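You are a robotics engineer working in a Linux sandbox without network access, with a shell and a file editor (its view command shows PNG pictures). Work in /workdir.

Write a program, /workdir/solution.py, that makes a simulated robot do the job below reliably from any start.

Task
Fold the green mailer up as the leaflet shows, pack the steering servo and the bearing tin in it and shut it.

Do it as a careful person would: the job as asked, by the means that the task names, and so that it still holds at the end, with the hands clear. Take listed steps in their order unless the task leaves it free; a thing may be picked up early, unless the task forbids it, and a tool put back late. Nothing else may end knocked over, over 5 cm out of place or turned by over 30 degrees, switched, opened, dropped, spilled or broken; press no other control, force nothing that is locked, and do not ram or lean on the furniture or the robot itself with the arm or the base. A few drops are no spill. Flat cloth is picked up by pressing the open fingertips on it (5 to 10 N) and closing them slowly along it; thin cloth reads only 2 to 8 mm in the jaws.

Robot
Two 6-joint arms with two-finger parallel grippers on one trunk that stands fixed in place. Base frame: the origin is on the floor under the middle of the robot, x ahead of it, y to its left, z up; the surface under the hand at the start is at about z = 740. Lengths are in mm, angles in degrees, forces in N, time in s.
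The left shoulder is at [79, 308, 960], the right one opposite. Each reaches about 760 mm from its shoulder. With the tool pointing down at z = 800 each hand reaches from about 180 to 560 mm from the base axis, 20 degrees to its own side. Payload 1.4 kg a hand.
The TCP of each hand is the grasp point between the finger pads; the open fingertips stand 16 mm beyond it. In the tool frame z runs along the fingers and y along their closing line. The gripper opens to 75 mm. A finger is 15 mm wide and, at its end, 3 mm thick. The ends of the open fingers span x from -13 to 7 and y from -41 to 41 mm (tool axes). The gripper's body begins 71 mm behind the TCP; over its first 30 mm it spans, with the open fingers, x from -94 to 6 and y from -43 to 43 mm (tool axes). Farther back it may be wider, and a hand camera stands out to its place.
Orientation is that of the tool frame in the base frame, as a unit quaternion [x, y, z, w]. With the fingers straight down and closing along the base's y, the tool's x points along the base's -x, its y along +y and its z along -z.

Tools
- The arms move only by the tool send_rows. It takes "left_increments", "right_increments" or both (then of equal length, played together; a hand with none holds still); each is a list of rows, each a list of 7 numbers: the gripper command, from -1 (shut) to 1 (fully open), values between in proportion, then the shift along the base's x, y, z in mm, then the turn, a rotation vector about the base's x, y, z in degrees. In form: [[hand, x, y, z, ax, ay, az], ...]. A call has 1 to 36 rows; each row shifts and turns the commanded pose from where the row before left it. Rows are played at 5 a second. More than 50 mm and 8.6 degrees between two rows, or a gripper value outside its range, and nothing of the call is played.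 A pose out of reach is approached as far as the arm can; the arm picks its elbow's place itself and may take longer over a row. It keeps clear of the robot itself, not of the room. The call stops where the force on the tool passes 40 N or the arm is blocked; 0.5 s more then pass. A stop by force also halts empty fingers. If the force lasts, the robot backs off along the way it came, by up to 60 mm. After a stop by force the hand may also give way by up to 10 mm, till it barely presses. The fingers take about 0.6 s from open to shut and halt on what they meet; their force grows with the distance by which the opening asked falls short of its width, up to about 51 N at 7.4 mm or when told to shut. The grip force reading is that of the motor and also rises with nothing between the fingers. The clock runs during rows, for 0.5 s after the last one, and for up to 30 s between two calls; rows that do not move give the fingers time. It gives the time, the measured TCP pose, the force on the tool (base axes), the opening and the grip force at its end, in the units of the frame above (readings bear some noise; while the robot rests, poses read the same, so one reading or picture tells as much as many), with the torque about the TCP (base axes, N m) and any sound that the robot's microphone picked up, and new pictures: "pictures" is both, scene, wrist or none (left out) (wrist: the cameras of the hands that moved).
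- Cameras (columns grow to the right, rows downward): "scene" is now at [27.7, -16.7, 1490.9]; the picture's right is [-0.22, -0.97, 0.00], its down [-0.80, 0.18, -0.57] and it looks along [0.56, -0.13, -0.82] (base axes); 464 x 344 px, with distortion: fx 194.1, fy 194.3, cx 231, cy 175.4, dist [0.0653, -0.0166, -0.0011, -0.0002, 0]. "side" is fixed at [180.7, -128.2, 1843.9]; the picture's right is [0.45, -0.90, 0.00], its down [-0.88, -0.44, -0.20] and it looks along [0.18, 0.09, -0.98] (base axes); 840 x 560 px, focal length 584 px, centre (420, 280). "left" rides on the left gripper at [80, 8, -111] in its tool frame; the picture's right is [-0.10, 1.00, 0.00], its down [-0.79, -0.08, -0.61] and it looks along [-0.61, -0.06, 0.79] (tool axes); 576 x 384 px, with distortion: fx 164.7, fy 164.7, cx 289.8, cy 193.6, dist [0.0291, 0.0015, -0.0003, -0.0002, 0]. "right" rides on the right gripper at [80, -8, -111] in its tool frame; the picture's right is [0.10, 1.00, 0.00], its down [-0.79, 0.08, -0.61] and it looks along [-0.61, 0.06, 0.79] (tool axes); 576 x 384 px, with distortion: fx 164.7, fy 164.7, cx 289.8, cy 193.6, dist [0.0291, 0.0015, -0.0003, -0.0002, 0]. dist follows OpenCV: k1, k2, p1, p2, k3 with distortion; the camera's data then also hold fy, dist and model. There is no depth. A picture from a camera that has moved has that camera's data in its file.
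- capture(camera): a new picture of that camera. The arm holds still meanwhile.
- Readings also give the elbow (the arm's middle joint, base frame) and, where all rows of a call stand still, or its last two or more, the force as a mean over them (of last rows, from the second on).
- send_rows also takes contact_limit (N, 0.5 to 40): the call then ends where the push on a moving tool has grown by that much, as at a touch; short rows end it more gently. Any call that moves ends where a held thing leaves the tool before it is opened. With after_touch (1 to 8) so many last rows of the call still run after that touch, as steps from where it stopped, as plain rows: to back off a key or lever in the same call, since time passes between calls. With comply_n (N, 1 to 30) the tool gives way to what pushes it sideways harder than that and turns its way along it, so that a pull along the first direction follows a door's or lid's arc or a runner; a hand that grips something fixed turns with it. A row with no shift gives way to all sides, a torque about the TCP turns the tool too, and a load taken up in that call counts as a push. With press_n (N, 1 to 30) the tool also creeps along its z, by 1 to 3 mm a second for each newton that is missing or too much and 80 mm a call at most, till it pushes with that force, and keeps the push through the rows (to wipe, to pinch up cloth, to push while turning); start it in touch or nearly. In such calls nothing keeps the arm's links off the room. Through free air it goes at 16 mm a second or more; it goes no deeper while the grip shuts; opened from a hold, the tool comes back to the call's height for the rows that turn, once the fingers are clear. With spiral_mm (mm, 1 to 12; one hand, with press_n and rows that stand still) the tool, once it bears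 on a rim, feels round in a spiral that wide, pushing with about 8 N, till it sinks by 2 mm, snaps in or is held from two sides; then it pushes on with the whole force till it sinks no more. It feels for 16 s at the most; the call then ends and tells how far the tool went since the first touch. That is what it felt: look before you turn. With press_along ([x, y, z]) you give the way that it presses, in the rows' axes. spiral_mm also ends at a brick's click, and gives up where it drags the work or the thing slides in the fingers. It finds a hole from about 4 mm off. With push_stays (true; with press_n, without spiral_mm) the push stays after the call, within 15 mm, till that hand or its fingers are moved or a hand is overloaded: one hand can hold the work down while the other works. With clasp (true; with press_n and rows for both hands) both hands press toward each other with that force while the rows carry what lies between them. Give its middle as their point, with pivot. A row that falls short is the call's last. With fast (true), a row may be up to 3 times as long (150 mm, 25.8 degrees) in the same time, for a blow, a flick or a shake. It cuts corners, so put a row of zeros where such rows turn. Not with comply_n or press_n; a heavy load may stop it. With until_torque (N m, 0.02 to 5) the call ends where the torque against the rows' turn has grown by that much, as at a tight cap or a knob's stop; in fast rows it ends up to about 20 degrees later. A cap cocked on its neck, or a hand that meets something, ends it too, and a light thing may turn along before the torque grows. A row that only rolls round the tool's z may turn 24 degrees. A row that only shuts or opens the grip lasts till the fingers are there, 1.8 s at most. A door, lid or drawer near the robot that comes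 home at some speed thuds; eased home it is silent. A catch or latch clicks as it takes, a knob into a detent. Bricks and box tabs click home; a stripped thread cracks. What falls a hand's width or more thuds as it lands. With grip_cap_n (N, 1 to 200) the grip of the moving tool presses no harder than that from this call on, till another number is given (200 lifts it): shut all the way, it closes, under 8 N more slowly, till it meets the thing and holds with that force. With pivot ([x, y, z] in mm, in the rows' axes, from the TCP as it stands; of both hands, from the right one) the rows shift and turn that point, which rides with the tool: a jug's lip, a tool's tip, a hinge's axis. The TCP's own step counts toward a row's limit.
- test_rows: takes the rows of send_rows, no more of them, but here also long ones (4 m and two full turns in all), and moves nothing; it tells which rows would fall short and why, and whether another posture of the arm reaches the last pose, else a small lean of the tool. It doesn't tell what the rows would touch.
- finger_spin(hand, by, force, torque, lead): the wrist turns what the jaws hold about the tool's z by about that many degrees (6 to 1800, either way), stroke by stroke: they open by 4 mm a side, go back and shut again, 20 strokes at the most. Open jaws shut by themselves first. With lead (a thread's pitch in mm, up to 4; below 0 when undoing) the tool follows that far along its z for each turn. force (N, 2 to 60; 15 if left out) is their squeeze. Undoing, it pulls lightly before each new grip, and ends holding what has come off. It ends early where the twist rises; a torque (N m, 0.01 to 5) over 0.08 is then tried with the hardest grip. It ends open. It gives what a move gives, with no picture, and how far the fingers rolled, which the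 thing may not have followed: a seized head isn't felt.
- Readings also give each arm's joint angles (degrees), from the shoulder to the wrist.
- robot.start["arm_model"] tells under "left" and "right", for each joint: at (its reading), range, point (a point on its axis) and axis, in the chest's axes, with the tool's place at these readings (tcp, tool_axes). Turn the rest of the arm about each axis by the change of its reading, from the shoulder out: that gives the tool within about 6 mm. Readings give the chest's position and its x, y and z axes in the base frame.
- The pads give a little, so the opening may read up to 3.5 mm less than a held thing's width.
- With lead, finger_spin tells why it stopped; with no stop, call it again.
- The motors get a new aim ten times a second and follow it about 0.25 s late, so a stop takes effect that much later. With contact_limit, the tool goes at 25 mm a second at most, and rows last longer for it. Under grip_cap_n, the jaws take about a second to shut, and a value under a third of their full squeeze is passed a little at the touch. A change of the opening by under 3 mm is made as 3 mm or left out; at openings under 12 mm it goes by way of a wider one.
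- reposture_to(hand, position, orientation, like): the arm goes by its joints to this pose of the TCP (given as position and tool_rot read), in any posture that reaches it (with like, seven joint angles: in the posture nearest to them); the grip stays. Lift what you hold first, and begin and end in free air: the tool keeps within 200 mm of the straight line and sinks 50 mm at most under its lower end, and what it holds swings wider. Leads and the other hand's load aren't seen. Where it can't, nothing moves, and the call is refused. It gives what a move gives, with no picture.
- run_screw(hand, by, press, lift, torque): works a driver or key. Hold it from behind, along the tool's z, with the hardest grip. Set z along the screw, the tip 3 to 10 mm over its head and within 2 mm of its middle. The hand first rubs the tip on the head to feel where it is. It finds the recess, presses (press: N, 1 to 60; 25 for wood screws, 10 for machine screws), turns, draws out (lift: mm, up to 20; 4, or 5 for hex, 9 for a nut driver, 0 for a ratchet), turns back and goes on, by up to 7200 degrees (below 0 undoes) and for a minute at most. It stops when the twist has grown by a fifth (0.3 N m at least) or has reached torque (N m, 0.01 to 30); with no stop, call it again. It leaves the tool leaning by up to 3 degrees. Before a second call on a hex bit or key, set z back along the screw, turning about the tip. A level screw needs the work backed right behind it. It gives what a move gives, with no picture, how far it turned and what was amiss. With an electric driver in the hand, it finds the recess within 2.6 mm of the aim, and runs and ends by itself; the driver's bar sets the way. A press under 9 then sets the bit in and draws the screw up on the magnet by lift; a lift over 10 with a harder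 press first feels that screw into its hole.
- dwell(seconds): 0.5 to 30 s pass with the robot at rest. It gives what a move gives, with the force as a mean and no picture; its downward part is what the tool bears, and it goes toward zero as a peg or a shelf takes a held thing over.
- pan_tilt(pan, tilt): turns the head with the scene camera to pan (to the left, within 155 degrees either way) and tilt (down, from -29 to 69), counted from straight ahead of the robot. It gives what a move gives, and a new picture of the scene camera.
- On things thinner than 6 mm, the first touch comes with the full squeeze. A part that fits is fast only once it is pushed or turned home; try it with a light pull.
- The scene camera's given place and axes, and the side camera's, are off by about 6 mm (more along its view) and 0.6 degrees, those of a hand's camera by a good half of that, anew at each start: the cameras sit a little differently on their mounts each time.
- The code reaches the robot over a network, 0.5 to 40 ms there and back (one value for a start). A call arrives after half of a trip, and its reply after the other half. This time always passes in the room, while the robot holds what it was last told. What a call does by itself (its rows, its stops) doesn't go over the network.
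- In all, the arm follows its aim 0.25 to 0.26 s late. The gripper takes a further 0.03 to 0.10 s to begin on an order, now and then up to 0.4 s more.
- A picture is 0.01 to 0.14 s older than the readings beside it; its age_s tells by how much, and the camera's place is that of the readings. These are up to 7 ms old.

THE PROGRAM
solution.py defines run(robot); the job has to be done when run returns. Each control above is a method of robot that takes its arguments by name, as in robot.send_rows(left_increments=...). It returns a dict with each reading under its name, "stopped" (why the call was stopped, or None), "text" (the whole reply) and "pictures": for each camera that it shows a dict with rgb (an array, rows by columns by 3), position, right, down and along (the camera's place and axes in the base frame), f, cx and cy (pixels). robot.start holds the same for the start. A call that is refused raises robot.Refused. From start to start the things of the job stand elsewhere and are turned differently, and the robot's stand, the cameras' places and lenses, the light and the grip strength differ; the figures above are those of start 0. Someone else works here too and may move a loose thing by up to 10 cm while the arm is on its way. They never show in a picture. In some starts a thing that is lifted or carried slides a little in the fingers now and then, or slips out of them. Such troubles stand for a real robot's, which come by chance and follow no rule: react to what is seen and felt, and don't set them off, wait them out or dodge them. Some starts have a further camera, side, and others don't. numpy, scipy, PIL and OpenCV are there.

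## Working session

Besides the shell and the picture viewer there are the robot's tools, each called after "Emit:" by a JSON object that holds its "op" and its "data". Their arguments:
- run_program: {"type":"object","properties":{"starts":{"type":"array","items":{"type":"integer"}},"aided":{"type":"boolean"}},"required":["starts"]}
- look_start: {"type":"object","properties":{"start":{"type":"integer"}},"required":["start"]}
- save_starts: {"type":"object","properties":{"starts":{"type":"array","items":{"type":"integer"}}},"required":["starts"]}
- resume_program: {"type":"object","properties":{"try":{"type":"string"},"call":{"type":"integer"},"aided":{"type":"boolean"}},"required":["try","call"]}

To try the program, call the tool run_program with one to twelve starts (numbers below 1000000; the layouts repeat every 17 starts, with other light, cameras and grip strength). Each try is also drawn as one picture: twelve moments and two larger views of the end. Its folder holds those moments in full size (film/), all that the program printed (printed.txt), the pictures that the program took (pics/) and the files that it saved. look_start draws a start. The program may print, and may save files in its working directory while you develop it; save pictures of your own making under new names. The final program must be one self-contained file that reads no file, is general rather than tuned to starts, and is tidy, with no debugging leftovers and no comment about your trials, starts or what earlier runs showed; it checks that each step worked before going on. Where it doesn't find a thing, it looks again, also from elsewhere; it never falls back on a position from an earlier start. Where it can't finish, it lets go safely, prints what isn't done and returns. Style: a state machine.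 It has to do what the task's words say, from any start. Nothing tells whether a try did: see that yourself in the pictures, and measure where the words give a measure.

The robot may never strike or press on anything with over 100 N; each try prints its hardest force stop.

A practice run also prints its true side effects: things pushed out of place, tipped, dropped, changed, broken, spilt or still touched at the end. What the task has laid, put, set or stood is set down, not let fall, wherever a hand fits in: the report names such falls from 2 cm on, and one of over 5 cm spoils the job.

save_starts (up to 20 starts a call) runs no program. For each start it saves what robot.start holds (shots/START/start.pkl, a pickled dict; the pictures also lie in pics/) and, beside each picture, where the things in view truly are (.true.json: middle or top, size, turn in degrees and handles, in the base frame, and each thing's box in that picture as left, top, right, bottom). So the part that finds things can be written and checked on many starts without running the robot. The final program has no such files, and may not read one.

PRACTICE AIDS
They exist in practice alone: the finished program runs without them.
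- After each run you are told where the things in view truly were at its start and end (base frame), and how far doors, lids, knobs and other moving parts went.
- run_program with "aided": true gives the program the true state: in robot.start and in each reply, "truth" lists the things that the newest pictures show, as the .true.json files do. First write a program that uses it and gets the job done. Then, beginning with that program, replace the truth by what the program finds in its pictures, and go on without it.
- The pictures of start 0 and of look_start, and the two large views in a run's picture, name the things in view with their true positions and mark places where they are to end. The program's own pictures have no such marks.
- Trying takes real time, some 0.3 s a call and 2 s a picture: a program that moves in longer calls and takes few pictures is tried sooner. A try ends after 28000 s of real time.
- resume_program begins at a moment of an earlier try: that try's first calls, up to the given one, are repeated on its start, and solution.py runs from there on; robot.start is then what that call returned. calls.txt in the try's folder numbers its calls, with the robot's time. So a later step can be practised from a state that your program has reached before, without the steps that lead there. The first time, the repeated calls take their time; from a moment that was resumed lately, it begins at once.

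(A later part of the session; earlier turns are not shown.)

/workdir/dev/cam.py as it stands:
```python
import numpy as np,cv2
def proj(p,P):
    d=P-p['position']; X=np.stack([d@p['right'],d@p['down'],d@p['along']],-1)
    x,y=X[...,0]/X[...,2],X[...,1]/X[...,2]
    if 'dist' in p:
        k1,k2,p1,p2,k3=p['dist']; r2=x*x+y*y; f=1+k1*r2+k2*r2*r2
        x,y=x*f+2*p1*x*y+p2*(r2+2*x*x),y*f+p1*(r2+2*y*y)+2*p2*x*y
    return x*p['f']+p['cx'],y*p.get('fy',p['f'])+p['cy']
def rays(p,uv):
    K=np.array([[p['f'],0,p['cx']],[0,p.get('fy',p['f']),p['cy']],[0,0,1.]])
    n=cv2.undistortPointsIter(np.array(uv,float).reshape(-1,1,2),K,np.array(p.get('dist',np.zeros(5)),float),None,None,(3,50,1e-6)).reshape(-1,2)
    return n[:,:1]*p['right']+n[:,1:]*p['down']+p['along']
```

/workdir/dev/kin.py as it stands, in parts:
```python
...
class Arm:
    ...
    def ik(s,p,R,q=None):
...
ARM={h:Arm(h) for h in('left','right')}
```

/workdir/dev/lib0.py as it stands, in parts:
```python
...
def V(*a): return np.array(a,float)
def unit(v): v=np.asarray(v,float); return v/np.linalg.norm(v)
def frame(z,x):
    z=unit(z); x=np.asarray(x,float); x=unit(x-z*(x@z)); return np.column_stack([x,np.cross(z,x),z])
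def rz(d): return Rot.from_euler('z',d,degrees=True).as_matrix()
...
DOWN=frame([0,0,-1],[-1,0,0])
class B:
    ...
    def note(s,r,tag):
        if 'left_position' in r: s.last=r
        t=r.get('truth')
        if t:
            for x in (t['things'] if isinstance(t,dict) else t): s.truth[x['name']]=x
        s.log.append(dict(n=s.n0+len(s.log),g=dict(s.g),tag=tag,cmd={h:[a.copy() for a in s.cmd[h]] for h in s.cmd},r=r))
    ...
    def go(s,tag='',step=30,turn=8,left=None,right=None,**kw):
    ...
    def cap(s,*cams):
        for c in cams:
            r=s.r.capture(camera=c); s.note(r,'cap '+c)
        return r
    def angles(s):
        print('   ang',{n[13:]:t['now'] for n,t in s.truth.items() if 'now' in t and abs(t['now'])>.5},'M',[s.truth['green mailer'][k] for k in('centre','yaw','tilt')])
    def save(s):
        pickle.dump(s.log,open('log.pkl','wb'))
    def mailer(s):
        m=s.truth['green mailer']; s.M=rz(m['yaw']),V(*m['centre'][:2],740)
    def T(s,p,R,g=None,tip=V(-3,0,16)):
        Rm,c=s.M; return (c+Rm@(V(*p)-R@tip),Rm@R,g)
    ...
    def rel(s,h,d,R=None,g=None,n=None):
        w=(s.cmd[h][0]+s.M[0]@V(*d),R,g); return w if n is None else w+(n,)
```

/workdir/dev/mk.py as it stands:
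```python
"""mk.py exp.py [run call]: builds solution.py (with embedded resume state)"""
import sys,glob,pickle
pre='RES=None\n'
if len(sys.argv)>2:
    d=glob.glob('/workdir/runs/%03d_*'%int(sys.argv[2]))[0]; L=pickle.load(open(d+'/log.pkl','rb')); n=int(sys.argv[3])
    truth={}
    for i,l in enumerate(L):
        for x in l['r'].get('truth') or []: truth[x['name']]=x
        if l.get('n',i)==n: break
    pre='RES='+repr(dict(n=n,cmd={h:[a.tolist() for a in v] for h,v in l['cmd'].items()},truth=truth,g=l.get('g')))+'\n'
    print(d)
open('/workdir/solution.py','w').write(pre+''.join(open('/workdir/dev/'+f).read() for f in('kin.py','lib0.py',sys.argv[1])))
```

View /workdir/tmp/a.png

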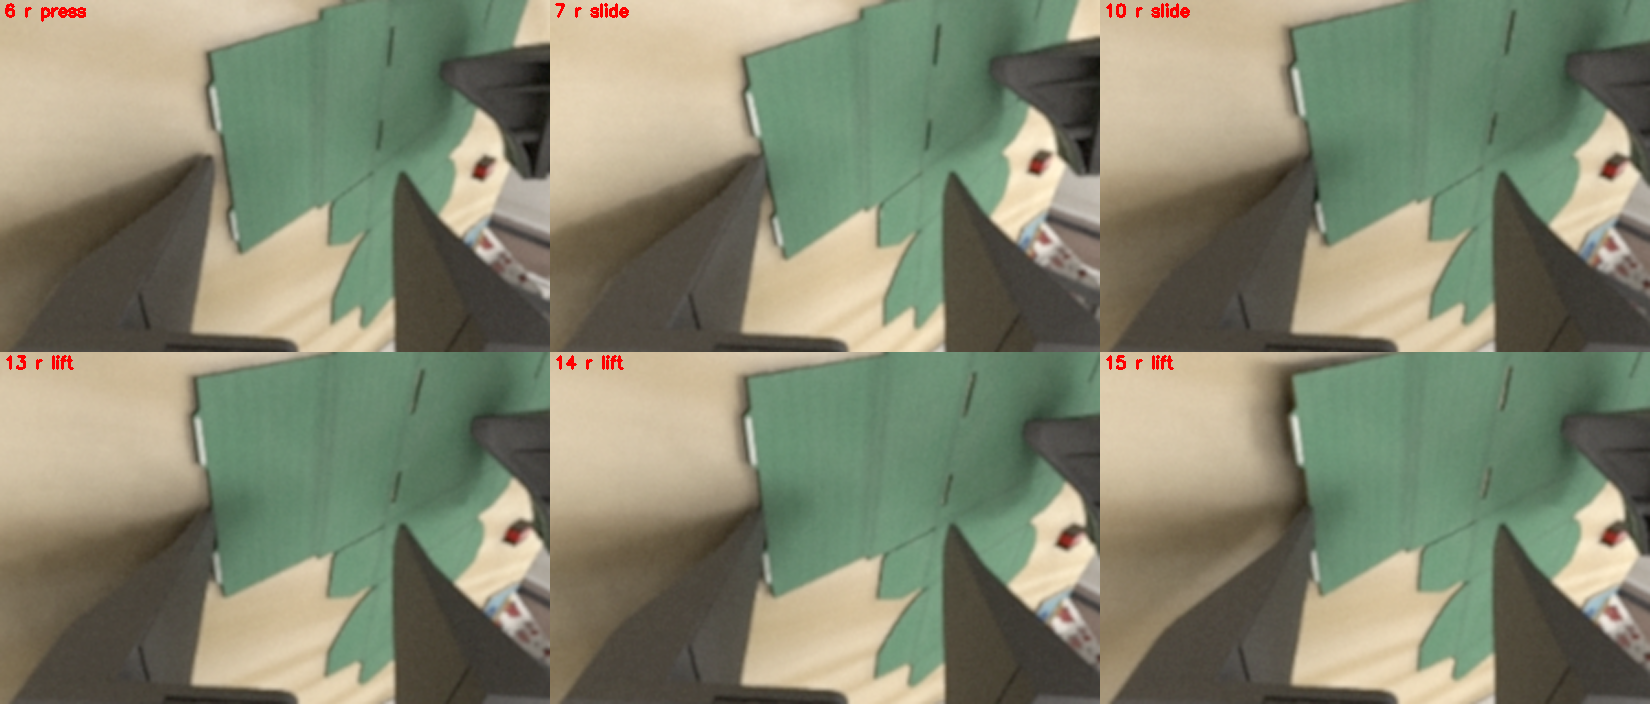

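```bash
cd /workdir; cat > dev/e3.py <<'E'
def run(robot):
    b=B(robot); T=b.T
    try:
        b.mailer()
        RR=frame([-.7,0.0,-.7],[0,-1,0])
        lo=V(-3,39,16) if RR[2,1]<0 else V(-3,-39,16)
        for i in range(4):
            b.go('lift',step=2,right=[b.rel('right',(-4,0,2))],pictures='wrist'); b.angles()
        for i in range(3):
            b.go('lift',step=3,right=[b.rel('right',(-15,0,0))],pictures='wrist'); b.angles()
        b.cap('side')
        b.go('back',step=10,right=[T((230,0,45),RR,1,lo)],pictures='wrist'); b.angles()
        b.note(robot.dwell(seconds=10),'dwell'); b.cap('right'); b.angles()
    finally: b.save()
E
python3 dev/mk.py e3.py 5 15
```

```text
/workdir/runs/005_start15
```

Emit:
{"op": "resume_program", "data": {"try": "005_start15", "call": 15, "aided": true}}

```text
start 15: the program ran to its end; ended at 44 s after 11 calls; force stops 0; side effects: px mailer is still touched; picture: runs/007_start15/film.png
truly, at the start (base frame, mm): green mailer middle [364.0, -44.0, 741.0], turned -73.0 degrees; steering servo middle [481.0, 223.0, 750.0], turned -75.0 degrees; green mailer inside top [367.0, -43.0, 743.0], turned -73.0 degrees; bearing tin middle [467.0, -410.0, 748.0], turned -74.0 degrees; green mailer left outer wall middle [328.0, 71.0, 741.0], turned to -0.0 degrees (shut 90.0, open 0.0); green mailer left wall top middle [318.0, 102.0, 741.0], turned to 0.0 degrees (shut 90.0, open 0.0); green mailer left inner wall middle [308.0, 133.0, 741.0], turned to 0.0 degrees (shut 90.0, open 0.0); green mailer left back ear middle [409.0, 86.0, 741.0], turned to 0.0 degrees (shut 90.0, open 0.0); green mailer left front ear middle [252.0, 37.0, 741.0], turned to -0.0 degrees (shut 90.0, open 0.0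); green mailer back wall middle [443.0, -19.0, 741.0], turned to -0.0 degrees (shut 90.0, open 0.0); green mailer front wall middle [284.0, -69.0, 741.0], turned to 0.0 degrees (shut 90.0, open 0.0); green mailer left lid wing middle [492.0, 102.0, 741.0], turned to 0.0 degrees (shut 90.0, open 0.0); green mailer lid middle [521.0, 5.0, 741.0], turned to -0.0 degrees (shut 90.0, open 0.0); green mailer right outer wall middle [400.0, -159.0, 741.0], turned to -0.0 degrees (shut 90.0, open 0.0); green mailer right back ear middle [475.0, -126.0, 741.0], turned to 0.0 degrees (shut 90.0, open 0.0); green mailer right front ear middle [318.0, -175.0, 741.0], turned to -0.0 degrees (shut 90.0, open 0.0)
truly, at the end (base frame, mm): green mailer middle [371.0, -52.0, 741.0], turned -72.0 degrees; steering servo middle [481.0, 223.0, 750.0], turned -75.0 degrees; green mailer inside top [374.0, -51.0, 743.0], turned -72.0 degrees; bearing tin middle [467.0, -410.0, 748.0], turned -74.0 degrees; green mailer back wall middle [450.0, -26.0, 741.0], turned to 0.0 degrees (shut 90.0, open 0.0); green mailer front wall middle [292.0, -78.0, 742.0], turned to 0.1 degrees (shut 90.0, open 0.0); green mailer right inner wall middle [427.0, -222.0, 760.0], turned to 38.1 degrees (shut 90.0, open 0.0); green mailer right wall top middle [419.0, -197.0, 742.0], turned to 0.4 degrees (shut 90.0, open 0.0); green mailer right outer wall middle [408.0, -166.0, 741.0], turned to 0.0 degrees (shut 90.0, open 0.0); green mailer left outer wall middle [333.0, 63.0, 742.0], turned to 0.1 degrees (shut 90.0, open 0.0); green mailer right back ear middle [483.0, -132.0, 742.0], turned to 0.0 degrees (shut 90.0, open 0.0); green mailer right front ear middle [328.0, -183.0, 742.0], turned to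 0.0 degrees (shut 90.0, open 0.0); green mailer left back ear middle [414.0, 79.0, 742.0], turned to 0.0 degrees (shut 90.0, open 0.0); green mailer left front ear middle [258.0, 28.0, 742.0], turned to 0.0 degrees (shut 90.0, open 0.0); green mailer left wall top middle [323.0, 94.0, 742.0], turned to -0.0 degrees (shut 90.0, open 0.0); green mailer lid middle [528.0, 0.0, 741.0], turned to -0.0 degrees (shut 90.0, open 0.0)
truly, parts that move: green mailer left outer wall turns from 90 (shut) to 0 (open) degrees: -0 at the start, -0 to 0.2 on the way, 0.1 at the end; green mailer left wall top turns from 90 (shut) to 0 (open) degrees: 0 at the start, 0 to 0 on the way, -0 at the end; green mailer left inner wall turns from 90 (shut) to 0 (open) degrees: 0 at the start, 0 to 0 on the way, 0 at the end; green mailer left back ear turns from 90 (shut) to 0 (open) degrees: 0 at the start, 0 to 0 on the way, 0 at the end; green mailer left front ear turns from 90 (shut) to 0 (open) degrees: -0 at the start, -0 to -0 on the way, 0 at the end; green mailer back wall turns from 90 (shut) to 0 (open) degrees: -0 at the start, -0 to 0.1 on the way, 0 at the end; green mailer front wall turns from 90 (shut) to 0 (open) degrees: 0 at the start, 0 to 0.1 on the way, 0.1 at the end; green mailer left lid wing turns from 90 (shut) to 0 (open) degrees: 0 at the start, 0 to 0 on the way, 0 at the end
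16 lift r tip (174,9,33) e (47,9,-21) F (13,3,0) w75 
   ang {'right inner wall': 6.9, 'right wall top': 6.3} M [[370.0, -52.0, 741.0], -72.0, 0]
17 lift r tip (172,9,38) e (48,9,-19) F (14,4,1) w75 
   ang {'right inner wall': 9.5, 'right wall top': 8.6} M [[370.0, -52.0, 741.0], -72.0, 0]
18 lift r tip (169,10,42) e (49,10,-16) F (15,3,1) w75 
   ang {'right inner wall': 12.1, 'right wall top': 10.7} M [[370.0, -51.0, 741.0], -72.0, 0]
19 lift r tip (165,10,48) e (50,10,-13) F (14,3,4) w75 
   ang {'right inner wall': 15.7, 'right wall top': 13.0} M [[370.0, -51.0, 741.0], -72.0, 0]
20 lift r tip (144,11,66) e (44,11,5) F (11,2,11) w75 
   ang {'right inner wall': 54.2, 'right wall top': 5.1} M [[370.0, -50.0, 741.0], -72.0, 0]
21 lift r tip (89,0,61) e (5,1,-1) F (2,2,0) w75 
   ang {'right inner wall': 38.1} M [[370.0, -51.0, 741.0], -72.0, 0]
22 lift r tip (73,-3,54) e (4,-2,-8) F (2,4,-1) w75 
   ang {'right inner wall': 38.1} M [[370.0, -51.0, 741.0], -72.0, 0]
24 back r tip (198,7,77) e (-4,6,4) F (-3,-5,0) w75 
   ang {'right inner wall': 38.1} M [[370.0, -51.0, 741.0], -72.0, 0]
   ang {'right inner wall': 38.1} M [[371.0, -52.0, 741.0], -72.0, 0]
```

```bash
cd /workdir; cat > dev/e3.py <<'E'
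def run(robot):
    b=B(robot); T=b.T
    try:
        b.mailer()
        RR=frame([-.7,0.0,-.7],[0,-1,0])
        lo=V(-3,39,16) if RR[2,1]<0 else V(-3,-39,16)
        b.go('dn',step=10,right=[T((240,0,20),RR,1,lo)])
        for x,z in [(170,25),(155,30),(140,30),(125,30),(110,25),(100,10)]:
            b.go('push',step=6,right=[T((190,0,25),RR,1,lo),T((x,0,z),RR,1,lo)],pictures='wrist'); b.angles()
            b.go('back',step=10,right=[T((215,0,30),RR,1,lo)],pictures='wrist'); b.angles()
    finally: b.save()
E
python3 dev/mk.py e3.py 7 24
```

```text
/workdir/runs/007_start15
```

Emit:
{"op": "resume_program", "data": {"try": "007_start15", "call": 24, "aided": true}}

```text
start 15: the program ran to its end; ended at 70 s after 13 calls; force stops 0; side effects: px mailer is still touched; picture: runs/008_start15/film.png
truly, at the start (base frame, mm): green mailer middle [364.0, -44.0, 741.0], turned -73.0 degrees; steering servo middle [481.0, 223.0, 750.0], turned -75.0 degrees; green mailer inside top [367.0, -43.0, 743.0], turned -73.0 degrees; bearing tin middle [467.0, -410.0, 748.0], turned -74.0 degrees; green mailer left outer wall middle [328.0, 71.0, 741.0], turned to -0.0 degrees (shut 90.0, open 0.0); green mailer left wall top middle [318.0, 102.0, 741.0], turned to 0.0 degrees (shut 90.0, open 0.0); green mailer left inner wall middle [308.0, 133.0, 741.0], turned to 0.0 degrees (shut 90.0, open 0.0); green mailer left back ear middle [409.0, 86.0, 741.0], turned to 0.0 degrees (shut 90.0, open 0.0); green mailer left front ear middle [252.0, 37.0, 741.0], turned to -0.0 degrees (shut 90.0, open 0.0); green mailer back wall middle [443.0, -19.0, 741.0], turned to -0.0 degrees (shut 90.0, open 0.0); green mailer front wall middle [284.0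, -69.0, 741.0], turned to 0.0 degrees (shut 90.0, open 0.0); green mailer left lid wing middle [492.0, 102.0, 741.0], turned to 0.0 degrees (shut 90.0, open 0.0); green mailer lid middle [521.0, 5.0, 741.0], turned to -0.0 degrees (shut 90.0, open 0.0); green mailer right outer wall middle [400.0, -159.0, 741.0], turned to -0.0 degrees (shut 90.0, open 0.0); green mailer right back ear middle [475.0, -126.0, 741.0], turned to 0.0 degrees (shut 90.0, open 0.0); green mailer right front ear middle [318.0, -175.0, 741.0], turned to -0.0 degrees (shut 90.0, open 0.0)
truly, at the end (base frame, mm): green mailer middle [371.0, -53.0, 741.0], turned -72.0 degrees; steering servo middle [481.0, 223.0, 750.0], turned -75.0 degrees; green mailer inside top [375.0, -51.0, 743.0], turned -72.0 degrees; bearing tin middle [467.0, -410.0, 748.0], turned -74.0 degrees; green mailer right inner wall middle [421.0, -205.0, 771.0], turned to 81.2 degrees (shut 90.0, open 0.0); green mailer back wall middle [451.0, -26.0, 741.0], turned to 0.0 degrees (shut 90.0, open 0.0); green mailer front wall middle [292.0, -79.0, 742.0], turned to 0.1 degrees (shut 90.0, open 0.0); green mailer right wall top middle [419.0, -198.0, 742.0], turned to 1.4 degrees (shut 90.0, open 0.0); green mailer right outer wall middle [409.0, -167.0, 742.0], turned to 0.1 degrees (shut 90.0, open 0.0); green mailer left outer wall middle [333.0, 62.0, 742.0], turned to 0.1 degrees (shut 90.0, open 0.0); green mailer right back ear middle [484.0, -132.0, 742.0], turned to 0.0 degrees (shut 90.0, open 0.0); green mailer right front ear middle [328.0, -184.0, 742.0], turned to 0.0 degrees (shut 90.0, open 0.0); green mailer left back ear middle [414.0, 79.0, 742.0], turned to 0.0 degrees (shut 90.0, open 0.0); green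 mailer left front ear middle [258.0, 27.0, 742.0], turned to 0.0 degrees (shut 90.0, open 0.0); green mailer left wall top middle [323.0, 93.0, 742.0], turned to -0.0 degrees (shut 90.0, open 0.0); green mailer lid middle [528.0, -1.0, 742.0], turned to -0.0 degrees (shut 90.0, open 0.0)
truly, parts that move: green mailer left outer wall turns from 90 (shut) to 0 (open) degrees: -0 at the start, -0 to 0.2 on the way, 0.1 at the end; green mailer left wall top turns from 90 (shut) to 0 (open) degrees: 0 at the start, 0 to 0 on the way, -0 at the end; green mailer left inner wall turns from 90 (shut) to 0 (open) degrees: 0 at the start, 0 to 0 on the way, 0 at the end; green mailer left back ear turns from 90 (shut) to 0 (open) degrees: 0 at the start, 0 to 0 on the way, 0 at the end; green mailer left front ear turns from 90 (shut) to 0 (open) degrees: -0 at the start, -0 to -0 on the way, 0 at the end; green mailer back wall turns from 90 (shut) to 0 (open) degrees: -0 at the start, -0 to 0.1 on the way, 0 at the end; green mailer front wall turns from 90 (shut) to 0 (open) degrees: 0 at the start, 0 to 0.1 on the way, 0.1 at the end; green mailer left lid wing turns from 90 (shut) to 0 (open) degrees: 0 at the start, 0 to 0 on the way, 0 at the end
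25 dn r tip (206,-0,55) e (-6,-0,7) F (-4,-6,1) w75 
26 push r tip (148,-5,43) e (6,-4,-10) F (4,6,-2) w75 
   ang {'right inner wall': 44.2, 'right wall top': 2.4, 'right outer wall': 3.2} M [[371.0, -52.0, 741.0], -72.0, 0]
27 back r tip (183,3,61) e (-4,3,4) F (-3,-6,0) w75 
   ang {'right inner wall': 38.1, 'right wall top': 1.3} M [[371.0, -52.0, 741.0], -72.0, 0]
28 push r tip (140,0,72) e (13,0,14) F (6,4,8) w75 
   ang {'right inner wall': 75.7, 'right wall top': 0.6} M [[371.0, -52.0, 741.0], -72.0, 0]
29 back r tip (184,5,63) e (-4,5,6) F (-3,-6,0) w75 
   ang {'right inner wall': 39.0, 'right wall top': 1.1} M [[371.0, -52.0, 741.0], -72.0, 0]
30 push r tip (119,3,61) e (7,3,4) F (3,1,1) w75 
   ang {'right inner wall': 83.6, 'right wall top': 10.4, 'right outer wall': 8.3} M [[371.0, -52.0, 741.0], -72.0, 0]
31 back r tip (183,7,64) e (-5,6,7) F (-4,-6,0) w75 
   ang {'right inner wall': 41.8, 'right wall top': 1.2} M [[371.0, -52.0, 741.0], -72.0, 0]
32 push r tip (106,1,50) e (9,1,-8) F (5,4,-1) w75 
   ang {'right inner wall': 114.6, 'right wall top': 10.8, 'right outer wall': 4.9} M [[371.0, -52.0, 741.0], -72.0, 0]
33 back r tip (184,7,64) e (-4,6,6) F (-3,-6,1) w75 
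   ang {'right inner wall': 56.9, 'right wall top': 1.4, 'right outer wall': 0.9} M [[371.0, -52.0, 741.0], -72.0, 0]
34 push r tip (92,-1,44) e (10,-1,-8) F (4,4,-2) w75 
   ang {'right inner wall': 138.4, 'right wall top': 8.6, 'right outer wall': 1.7} M [[371.0, -52.0, 741.0], -72.0, 0]
35 back r tip (183,5,65) e (-5,5,8) F (-3,-6,1) w75 
   ang {'right inner wall': 70.1, 'right wall top': 1.4} M [[371.0, -52.0, 741.0], -72.0, 0]
36 push r tip (84,-2,33) e (11,-1,-4) F (5,4,0) w75 
   ang {'right inner wall': 154.6, 'right wall top': 12.4} M [[371.0, -52.0, 741.0], -72.0, 0]
37 back r tip (185,6,65) e (-3,6,7) F (-3,-6,1) w75 
   ang {'right inner wall': 81.2, 'right wall top': 1.4} M [[371.0, -53.0, 741.0], -72.0, 0]
```

```bash
cd /workdir
cat > dev/e3.py <<'E'
def run(robot):
    b=B(robot); T=b.T
    try:
        b.mailer()
        RR=frame([-.7,0.0,-.7],[0,-1,0])
        lo=V(-3,39,16) if RR[2,1]<0 else V(-3,-39,16)
        for x,z,d in [(125,30,0),(125,30,0),(125,30,25),(125,30,25),(100,10,0),(100,10,25),(100,-10,0),(105,-25,0)]:
            b.go('push',step=10,right=[T((190,0,25),RR,1,lo),T((125,0,30),RR,1,lo),T((x,0,z),RR,1,lo)],pictures='wrist'); b.angles()
            if d: b.note(robot.dwell(seconds=d),'dwell'); b.cap('right'); b.angles()
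            b.quiet=1;b.go('back',step=10,right=[T((125,0,40),RR,1,lo),T((215,0,30),RR,1,lo)],pictures='wrist'); b.angles();b.quiet=0
        b.note(robot.dwell(seconds=30),'dwell'); b.cap('right'); b.angles()
    finally: b.save()
E
sed -i "s/,'M',\[s.truth\['green mailer'\]\[k\] for k in('centre','yaw','tilt')\])/,'M',*[s.truth['green mailer'][k] for k in('centre','yaw','tilt')])/; s/n\[13:\]:t\['now'\]/''.join(w[:2] for w in n[13:].split()):t['now']/" dev/lib0.py
python3 dev/mk.py e3.py 8 33
```

```text
/workdir/runs/008_start15
```

Emit:
{"op": "resume_program", "data": {"try": "008_start15", "call": 33, "aided": true}}

```text
start 15: the program ran to its end; ended at 213 s after 24 calls; force stops 0; side effects: px mailer is still touched; picture: runs/009_start15/film.png
truly, at the start (base frame, mm): green mailer middle [364.0, -44.0, 741.0], turned -73.0 degrees; steering servo middle [481.0, 223.0, 750.0], turned -75.0 degrees; green mailer inside top [367.0, -43.0, 743.0], turned -73.0 degrees; bearing tin middle [467.0, -410.0, 748.0], turned -74.0 degrees; green mailer left outer wall middle [328.0, 71.0, 741.0], turned to -0.0 degrees (shut 90.0, open 0.0); green mailer left wall top middle [318.0, 102.0, 741.0], turned to 0.0 degrees (shut 90.0, open 0.0); green mailer left inner wall middle [308.0, 133.0, 741.0], turned to 0.0 degrees (shut 90.0, open 0.0); green mailer left back ear middle [409.0, 86.0, 741.0], turned to 0.0 degrees (shut 90.0, open 0.0); green mailer left front ear middle [252.0, 37.0, 741.0], turned to -0.0 degrees (shut 90.0, open 0.0); green mailer back wall middle [443.0, -19.0, 741.0], turned to -0.0 degrees (shut 90.0, open 0.0); green mailer front wall middle [284.0, -69.0, 741.0], turned to 0.0 degrees (shut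 90.0, open 0.0); green mailer left lid wing middle [492.0, 102.0, 741.0], turned to 0.0 degrees (shut 90.0, open 0.0); green mailer lid middle [521.0, 5.0, 741.0], turned to -0.0 degrees (shut 90.0, open 0.0); green mailer right outer wall middle [400.0, -159.0, 741.0], turned to -0.0 degrees (shut 90.0, open 0.0); green mailer right back ear middle [475.0, -126.0, 741.0], turned to 0.0 degrees (shut 90.0, open 0.0); green mailer right front ear middle [318.0, -175.0, 741.0], turned to -0.0 degrees (shut 90.0, open 0.0)
truly, at the end (base frame, mm): green mailer middle [372.0, -54.0, 741.0], turned -72.0 degrees; steering servo middle [481.0, 223.0, 750.0], turned -75.0 degrees; green mailer inside top [376.0, -53.0, 743.0], turned -72.0 degrees; bearing tin middle [467.0, -410.0, 748.0], turned -74.0 degrees; green mailer right inner wall middle [420.0, -197.0, 771.0], turned to 92.8 degrees (shut 90.0, open 0.0); green mailer back wall middle [451.0, -28.0, 741.0], turned to 0.0 degrees (shut 90.0, open 0.0); green mailer front wall middle [293.0, -81.0, 742.0], turned to 0.1 degrees (shut 90.0, open 0.0); green mailer right wall top middle [421.0, -200.0, 743.0], turned to 9.9 degrees (shut 90.0, open 0.0); green mailer right outer wall middle [410.0, -169.0, 742.0], turned to 0.4 degrees (shut 90.0, open 0.0); green mailer left outer wall middle [334.0, 60.0, 742.0], turned to 0.1 degrees (shut 90.0, open 0.0); green mailer right back ear middle [485.0, -134.0, 742.0], turned to 0.0 degrees (shut 90.0, open 0.0); green mailer right front ear middle [329.0, -186.0, 742.0], turned to 0.0 degrees (shut 90.0, open 0.0); green mailer left back ear middle [415.0, 77.0, 742.0], turned to 0.0 degrees (shut 90.0, open 0.0); green mailer left front ear middle [259.0, 25.0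, 742.0], turned to -0.0 degrees (shut 90.0, open 0.0); green mailer left wall top middle [323.0, 91.0, 742.0], turned to -0.0 degrees (shut 90.0, open 0.0); green mailer lid middle [529.0, -2.0, 741.0], turned to -0.0 degrees (shut 90.0, open 0.0)
truly, parts that move: green mailer left outer wall turns from 90 (shut) to 0 (open) degrees: -0 at the start, -0 to 0.1 on the way, 0.1 at the end; green mailer left wall top turns from 90 (shut) to 0 (open) degrees: 0 at the start, 0 to 0 on the way, -0 at the end; green mailer left inner wall turns from 90 (shut) to 0 (open) degrees: 0 at the start, 0 to 0 on the way, 0 at the end; green mailer left back ear turns from 90 (shut) to 0 (open) degrees: 0 at the start, 0 to 0 on the way, 0 at the end; green mailer left front ear turns from 90 (shut) to 0 (open) degrees: -0 at the start, -0 to -0 on the way, -0 at the end; green mailer back wall turns from 90 (shut) to 0 (open) degrees: -0 at the start, -0 to -0 on the way, 0 at the end; green mailer front wall turns from 90 (shut) to 0 (open) degrees: 0 at the start, 0 to 0.1 on the way, 0.1 at the end; green mailer left lid wing turns from 90 (shut) to 0 (open) degrees: 0 at the start, 0 to 0 on the way, 0 at the end
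34 push r tip (107,-3,49) e (9,-3,-8) F (5,4,-1) w75 
   ang {'riinwa': 114.0, 'riwato': 8.9, 'riouwa': 4.8} M [371.0, -52.0, 741.0] -72.0 0
   ang {'riinwa': 59.9, 'riwato': 1.4, 'riouwa': 0.9} M [371.0, -52.0, 741.0] -72.0 0
36 push r tip (107,-3,49) e (9,-3,-8) F (4,5,-1) w75 
   ang {'riinwa': 114.0, 'riwato': 8.6, 'riouwa': 5.4} M [371.0, -52.0, 741.0] -72.0 0
   ang {'riinwa': 61.8, 'riwato': 1.4, 'riouwa': 0.9} M [371.0, -53.0, 741.0] -72.0 0
38 push r tip (107,-5,48) e (10,-4,-10) F (5,5,-2) w75 
   ang {'riinwa': 115.7, 'riwato': 8.4, 'riouwa': 4.5} M [371.0, -53.0, 741.0] -72.0 0
   ang {'riinwa': 117.3, 'riwato': 8.5, 'riouwa': 4.7} M [371.0, -53.0, 741.0] -72.0 0
   ang {'riinwa': 69.1, 'riwato': 1.4, 'riouwa': 0.9} M [371.0, -53.0, 741.0] -72.0 0
42 push r tip (108,-5,48) e (10,-4,-9) F (4,5,-2) w75 
   ang {'riinwa': 115.8, 'riwato': 7.3, 'riouwa': 4.9} M [371.0, -53.0, 741.0] -72.0 0
   ang {'riinwa': 117.1, 'riwato': 7.4, 'riouwa': 5.1} M [372.0, -53.0, 741.0] -72.0 0
   ang {'riinwa': 69.1, 'riwato': 1.4, 'riouwa': 1.0} M [372.0, -53.0, 741.0] -72.0 0
46 push r tip (85,-4,32) e (12,-3,-5) F (4,4,0) w75 
   ang {'riinwa': 154.7, 'riwato': 13.3} M [372.0, -53.0, 741.0] -72.0 0
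   ang {'riinwa': 80.6, 'riwato': 1.4, 'riouwa': 0.6} M [372.0, -53.0, 741.0] -72.0 0
48 push r tip (86,-4,32) e (13,-4,-5) F (5,4,1) w75 
   ang {'riinwa': 154.7, 'riwato': 13.0} M [372.0, -53.0, 741.0] -72.0 0
   ang {'riinwa': 154.6, 'riwato': 13.2} M [372.0, -54.0, 741.0] -72.0 0
   ang {'riinwa': 92.6, 'riwato': 1.5} M [372.0, -54.0, 741.0] -72.0 0
52 push r tip (88,-1,26) e (15,-1,9) F (4,2,4) w75 
   ang {'riinwa': 154.4, 'riwato': 20.9} M [372.0, -54.0, 741.0] -72.0 0
   ang {'riinwa': 92.8, 'riwato': 7.4} M [372.0, -54.0, 741.0] -72.0 0
54 push r tip (92,1,22) e (14,1,20) F (4,-2,8) w75 
   ang {'riinwa': 154.2, 'riwato': 25.7} M [372.0, -54.0, 741.0] -72.0 0
   ang {'riinwa': 92.8, 'riwato': 10.0} M [372.0, -54.0, 741.0] -72.0 0
   ang {'riinwa': 92.8, 'riwato': 9.9} M [372.0, -54.0, 741.0] -72.0 0
```

```bash
cd /workdir
cat > dev/e4.py <<'E'
def run(robot):
    b=B(robot); T=b.T
    rng=np.random.default_rng(int(robot.start['left_position'][0]))
    try:
        b.mailer(); b.quiet=1
        b.go('park',left=[([250,450,950],DOWN)],right=[([250,-450,950],DOWN)])
        for h,s in(('left',1),('right',-1)):
            n=0
            while n<22:
                z=unit([rng.uniform(-.1,.6),rng.uniform(-.7,.3)*s,-1]); a=rng.uniform(-40,100)*-s
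                R=frame(z,rz(a)@V(-1,0,0)); p=b.M[1]+V(rng.uniform(-90,40),rng.uniform(-40,170)*s,rng.uniform(60,170))
                q,e,m=ARM[h].ik(p,R)
                if e>.1 or m<10: continue
                b.go('cal',**{h:[(p,R,rng.choice([-1,1])),(None,None,None,2)]},pictures='wrist'); n+=1
            b.go('park',**{h:[([250,450*s,950],DOWN,1)]})
        b.cap('scene')
        c=robot.start['pictures']['side']['position']; print(c)
        if c[2]<1700:
          b.quiet=0
          for R in (frame([1,.3,0],[0,0,-1]),frame([1,.3,0],[0,1,0])):
            p=V(400,-130,1250)
            b.go('shape',right=[(p,R,1),(None,None,None,2)]); b.cap('side','scene')
            b.go('shape',right=[(p,R,-1,4)]); b.cap('side')
    finally: b.save()
E
python3 dev/mk.py e4.py; python3 - <<'E'
import pickle
for i in range(17):
    p=pickle.load(open(f'/workdir/shots/{i}/start.pkl','rb'))['pictures']; print(i,p['side']['position'],p['side']['along'],p['side']['f'],p['left']['f'],p['left']['rgb'].shape,p['scene']['f'],p['scene']['rgb'].shape)
E
```

```text
0 [ 180.7 -128.2 1843.9] [ 0.1807  0.0901 -0.9794] 583.7 164.7 (384, 576, 3) 194.1 (344, 464, 3)
1 [  26.6 -356.7 2122.1] [ 0.2212  0.2075 -0.9529] 765.2 164.7 (384, 576, 3) 201.2 (344, 464, 3)
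2 [ 289.6   10.7 1796.8] [ 0.232   0.0968 -0.9679] 765.1 164.7 (384, 576, 3) 198.9 (344, 464, 3)
3 [   8.   167.1 2096.8] [ 0.2942 -0.067  -0.9534] 769.3 164.7 (384, 576, 3) 193.6 (344, 464, 3)
4 [ 316.   -52.7 1755.6] [ 0.14    0.0033 -0.9901] 599.6 164.7 (384, 576, 3) 192.7 (344, 464, 3)
5 [  -4.9   62.7 1722. ] [ 0.4173  0.0021 -0.9088] 769.3 164.7 (384, 576, 3) 205.1 (344, 464, 3)
6 [ 282.5 -100.9 1861.2] [ 0.1145  0.1089 -0.9874] 586.0 164.7 (384, 576, 3) 198.9 (344, 464, 3)
7 [ 263.3   66.7 1825.9] [ 0.2152  0.128  -0.9681] 698.1 164.7 (384, 576, 3) 192.2 (344, 464, 3)
8 [  22.6   81.7 2096.5] [ 0.3473 -0.088  -0.9336] 769.3 164.7 (384, 576, 3) 203.4 (344, 464, 3)
9 [ 305.7   64.6 1820.3] [ 0.1534  0.047  -0.987 ] 640.2 164.7 (384, 576, 3) 235.1 (344, 464, 3)
10 [ 250.8  -93.8 1818.1] [ 0.256   0.0604 -0.9648] 632.4 164.7 (384, 576, 3) 171.7 (344, 464, 3)
11 [  95.8  -15.  1813.4] [ 0.3139  0.0938 -0.9448] 632.3 164.7 (384, 576, 3) 185.3 (344, 464, 3)
12 [  47.1 -178.2 2172.9] [ 0.3227  0.1707 -0.931 ] 769.3 164.7 (384, 576, 3) 186.0 (344, 464, 3)
13 [  20.9 -117.2 1693.3] [ 0.4236  0.2003 -0.8834] 769.3 164.7 (384, 576, 3) 196.3 (344, 464, 3)
14 [  92.7   51.5 1790. ] [ 0.2063  0.1165 -0.9715] 600.3 164.7 (384, 576, 3) 222.5 (344, 464, 3)
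15 [  73.8 -339.4 2100.8] [ 0.2873  0.248  -0.9252] 769.3 164.7 (384, 576, 3) 175.8 (344, 464, 3)
16 [ 148.2   45.  1754.3] [ 0.1416 -0.0386 -0.9892] 644.7 164.7 (384, 576, 3) 222.6 (344, 464, 3)
```

```bash
cd /workdir; sed -i 's/c\[2\]<1700/c[2]<1760/; s/V(400,-130,1250)/V(480,-90,1300)/; s/frame(\[1,.3,0\],\[0,1,0\])/frame([1,.3,0],[0,-1,0])/' dev/e4.py; python3 dev/mk.py e4.py
```

```text
(no output)
```

Emit:
{"op": "run_program", "data": {"starts": [4,15], "aided": true}}

```text
start 4: the program ran to its end; ended at 126 s after 58 calls; force stops 0; side effects: none; picture: runs/010_start4/film.png
truly, at the start (base frame, mm): green mailer middle [408.0, -49.0, 741.0], turned -134.0 degrees; steering servo middle [515.0, 274.0, 750.0], turned -80.0 degrees; green mailer inside top [411.0, -52.0, 743.0], turned -134.0 degrees; bearing tin middle [532.0, -377.0, 748.0], turned -70.0 degrees; green mailer front wall middle [349.0, 9.0, 741.0], turned to 0.0 degrees (shut 90.0, open 0.0); green mailer left front ear middle [427.0, 88.0, 741.0], turned to -0.0 degrees (shut 90.0, open 0.0); green mailer right outer wall middle [325.0, -135.0, 741.0], turned to -0.0 degrees (shut 90.0, open 0.0); green mailer right wall top middle [302.0, -159.0, 741.0], turned to -0.0 degrees (shut 90.0, open 0.0); green mailer right inner wall middle [279.0, -182.0, 741.0], turned to 0.0 degrees (shut 90.0, open 0.0); green mailer right front ear middle [272.0, -72.0, 741.0], turned to -0.0 degrees (shut 90.0, open 0.0); green mailer right back ear middle [390.0, -186.0, 741.0], turned to 0.0 degrees (shut 90.0, open 0.0); green mailer left outer wall middle [492.0, 37.0, 741.0], turned to -0.0 degrees (shut 90.0, open 0.0); green mailer left wall top middle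 [515.0, 61.0, 741.0], turned to 0.0 degrees (shut 90.0, open 0.0); green mailer back wall middle [469.0, -107.0, 741.0], turned to -0.0 degrees (shut 90.0, open 0.0); green mailer left inner wall middle [538.0, 84.0, 741.0], turned to 0.0 degrees (shut 90.0, open 0.0); green mailer right lid wing middle [457.0, -237.0, 741.0], turned to 0.0 degrees (shut 90.0, open 0.0)
truly, at the end (base frame, mm): green mailer middle [408.0, -49.0, 741.0], turned -134.0 degrees; steering servo middle [515.0, 274.0, 750.0], turned -80.0 degrees; green mailer inside top [411.0, -52.0, 743.0], turned -134.0 degrees; bearing tin middle [532.0, -377.0, 748.0], turned -70.0 degrees
truly, parts that move: green mailer front wall turns from 90 (shut) to 0 (open) degrees: 0 at the start, 0 to 0 on the way, 0 at the end; green mailer left front ear turns from 90 (shut) to 0 (open) degrees: -0 at the start, -0 to -0 on the way, -0 at the end; green mailer right outer wall turns from 90 (shut) to 0 (open) degrees: -0 at the start, -0 to -0 on the way, -0 at the end; green mailer right wall top turns from 90 (shut) to 0 (open) degrees: -0 at the start, -0 to -0 on the way, -0 at the end; green mailer right inner wall turns from 90 (shut) to 0 (open) degrees: 0 at the start, 0 to 0 on the way, 0 at the end; green mailer right front ear turns from 90 (shut) to 0 (open) degrees: -0 at the start, -0 to -0 on the way, -0 at the end; green mailer right back ear turns from 90 (shut) to 0 (open) degrees: 0 at the start, 0 to 0 on the way, 0 at the end; green mailer left outer wall turns from 90 (shut) to 0 (open) degrees: -0 at the start, -0 to -0 on the way, -0 at the end
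[ 316.   -52.7 1755.6]
49 shape r tip (-27,86,554) e (7,-2,-8) F (3,-0,-4) w75 
52 shape r tip (-28,87,556) e (7,-1,-7) F (2,-1,-2) w0 
54 shape r tip (-37,86,556) e (-1,1,-4) F (-3,1,4) w75 
57 shape r tip (-37,87,554) e (-1,1,-6) F (-4,-0,4) w0

start 15: the program ran to its end; ended at 125 s after 48 calls; force stops 0; side effects: none; picture: runs/010_start15/film.png
truly, at the start (base frame, mm): green mailer middle [364.0, -44.0, 741.0], turned -73.0 degrees; steering servo middle [481.0, 223.0, 750.0], turned -75.0 degrees; green mailer inside top [367.0, -43.0, 743.0], turned -73.0 degrees; bearing tin middle [467.0, -410.0, 748.0], turned -74.0 degrees; green mailer left outer wall middle [328.0, 71.0, 741.0], turned to -0.0 degrees (shut 90.0, open 0.0); green mailer left wall top middle [318.0, 102.0, 741.0], turned to 0.0 degrees (shut 90.0, open 0.0); green mailer left inner wall middle [308.0, 133.0, 741.0], turned to 0.0 degrees (shut 90.0, open 0.0); green mailer left back ear middle [409.0, 86.0, 741.0], turned to 0.0 degrees (shut 90.0, open 0.0); green mailer left front ear middle [252.0, 37.0, 741.0], turned to -0.0 degrees (shut 90.0, open 0.0); green mailer back wall middle [443.0, -19.0, 741.0], turned to -0.0 degrees (shut 90.0, open 0.0); green mailer front wall middle [284.0, -69.0, 741.0], turned to 0.0 degrees (shut 90.0, open 0.0); green mailer left lid wing middle [492.0, 102.0, 741.0], turned to 0.0 degrees (shut 90.0, open 0.0); green mailer lid middle [521.0, 5.0, 741.0], turned to -0.0 degrees (shut 90.0, open 0.0); green mailer right outer wall middle [400.0, -159.0, 741.0], turned to -0.0 degrees (shut 90.0, open 0.0); green mailer right back ear middle [475.0, -126.0, 741.0], turned to 0.0 degrees (shut 90.0, open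 0.0); green mailer right front ear middle [318.0, -175.0, 741.0], turned to -0.0 degrees (shut 90.0, open 0.0)
truly, at the end (base frame, mm): green mailer middle [364.0, -44.0, 741.0], turned -73.0 degrees; steering servo middle [481.0, 223.0, 750.0], turned -75.0 degrees; green mailer inside top [367.0, -43.0, 743.0], turned -73.0 degrees; bearing tin middle [467.0, -410.0, 748.0], turned -74.0 degrees; green mailer right front ear middle [318.0, -175.0, 741.0], turned to -0.0 degrees (shut 90.0, open 0.0); green mailer right inner wall middle [419.0, -221.0, 741.0], turned to 0.0 degrees (shut 90.0, open 0.0); green mailer right wall top middle [409.0, -191.0, 741.0], turned to 0.0 degrees (shut 90.0, open 0.0); green mailer right outer wall middle [400.0, -159.0, 741.0], turned to -0.0 degrees (shut 90.0, open 0.0); green mailer left inner wall middle [308.0, 133.0, 741.0], turned to 0.0 degrees (shut 90.0, open 0.0); green mailer left wall top middle [318.0, 102.0, 741.0], turned to 0.0 degrees (shut 90.0, open 0.0); green mailer front wall middle [284.0, -69.0, 741.0], turned to 0.0 degrees (shut 90.0, open 0.0); green mailer right back ear middle [475.0, -126.0, 741.0], turned to 0.0 degrees (shut 90.0, open 0.0); green mailer left outer wall middle [328.0, 71.0, 741.0], turned to -0.0 degrees (shut 90.0, open 0.0)
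truly, parts that move: green mailer left outer wall turns from 90 (shut) to 0 (open) degrees: -0 at the start, -0 to -0 on the way, -0 at the end; green mailer left wall top turns from 90 (shut) to 0 (open) degrees: 0 at the start, 0 to 0 on the way, 0 at the end; green mailer left inner wall turns from 90 (shut) to 0 (open) degrees: 0 at the start, 0 to 0 on the way, 0 at the end; green mailer left back ear turns from 90 (shut) to 0 (open) degrees: 0 at the start, 0 to 0 on the way, 0 at the end; green mailer left front ear turns from 90 (shut) to 0 (open) degrees: -0 at the start, -0 to -0 on the way, -0 at the end; green mailer back wall turns from 90 (shut) to 0 (open) degrees: -0 at the start, -0 to -0 on the way, -0 at the end; green mailer front wall turns from 90 (shut) to 0 (open) degrees: 0 at the start, 0 to 0 on the way, 0 at the end; green mailer left lid wing turns from 90 (shut) to 0 (open) degrees: 0 at the start, 0 to 0 on the way, 0 at the end
[  73.8 -339.4 2100.8]
```

```bash
cd /workdir; ls runs
```

```text
002_start12
003_start12
004_start15
005_start15
006_start15
007_start15
008_start15
009_start15
010_start15
010_start4
```

```bash
cd /workdir; cat > tmp/shape.py <<'E'
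import sys,glob,pickle; sys.path.insert(0,'dev')
from cam import *
from scipy.spatial.transform import Rotation as Rot
L=pickle.load(open('runs/010_start4/log.pkl','rb'))
out=[];S=2.4
for i,j,ax,off in((50,49,1,-10),(53,52,1,-10),(55,54,0,0),(58,57,0,0)):
    r=L[j]['r']; p=np.array(r['right_position']); R=Rot.from_quat(r['right_tool_rot']).as_matrix()
    zs,a=np.meshgrid(np.arange(-300,50,1/S),np.arange(-130,130,1/S))
    X=np.zeros(zs.shape+(3,)); X[...,2]=zs; X[...,ax]=a; X[...,1-ax]=off
    P=L[i]['r']['pictures']['side']; u,v=proj(P,X@R.T+p)
    print(R.T@(P['position']-p), r['right_joint angles'])
    im=cv2.remap(P['rgb'][...,::-1].copy(),u.astype('f'),v.astype('f'),cv2.INTER_CUBIC); im=(255*(im/255.)**.6).astype('uint8')
    for z in range(-300,50,50): cv2.line(im,(int((z+300)*S),0),(int((z+300)*S),im.shape[0]),(0,0,255),1); cv2.putText(im,str(z),(int((z+300)*S),12),0,.45,(0,0,255))
    for z in range(-100,130,50): cv2.line(im,(0,int((z+130)*S)),(im.shape[1],int((z+130)*S)),(0,0,255),1); cv2.putText(im,'xy'[ax]+str(z),(0,int((z+130)*S)),0,.45,(0,0,255))
    out.append(im)
cv2.imwrite('tmp/a.png',np.vstack([np.hstack(out[:2]),np.hstack(out[2:])]))
E
python3 tmp/shape.py
```

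```text
[-458.93274798   87.35058902 -154.02164598] [31.5, -3.3, 0.0, 78.6, 16.6, 104.3, 0.6]
[-458.47955791   86.9750747  -151.7459764 ] [31.5, -3.2, 0.0, 78.6, 16.2, 104.5, 0.6]
[ -87.07967488 -455.474551   -156.33554813] [39.3, -2.4, 0.0, 88.2, 5.5, 112.6, -89.1]
[ -83.68957317 -457.61728065 -158.30900099] [39.3, -2.5, 0.0, 88.5, 5.4, 112.6, -89.4]
```

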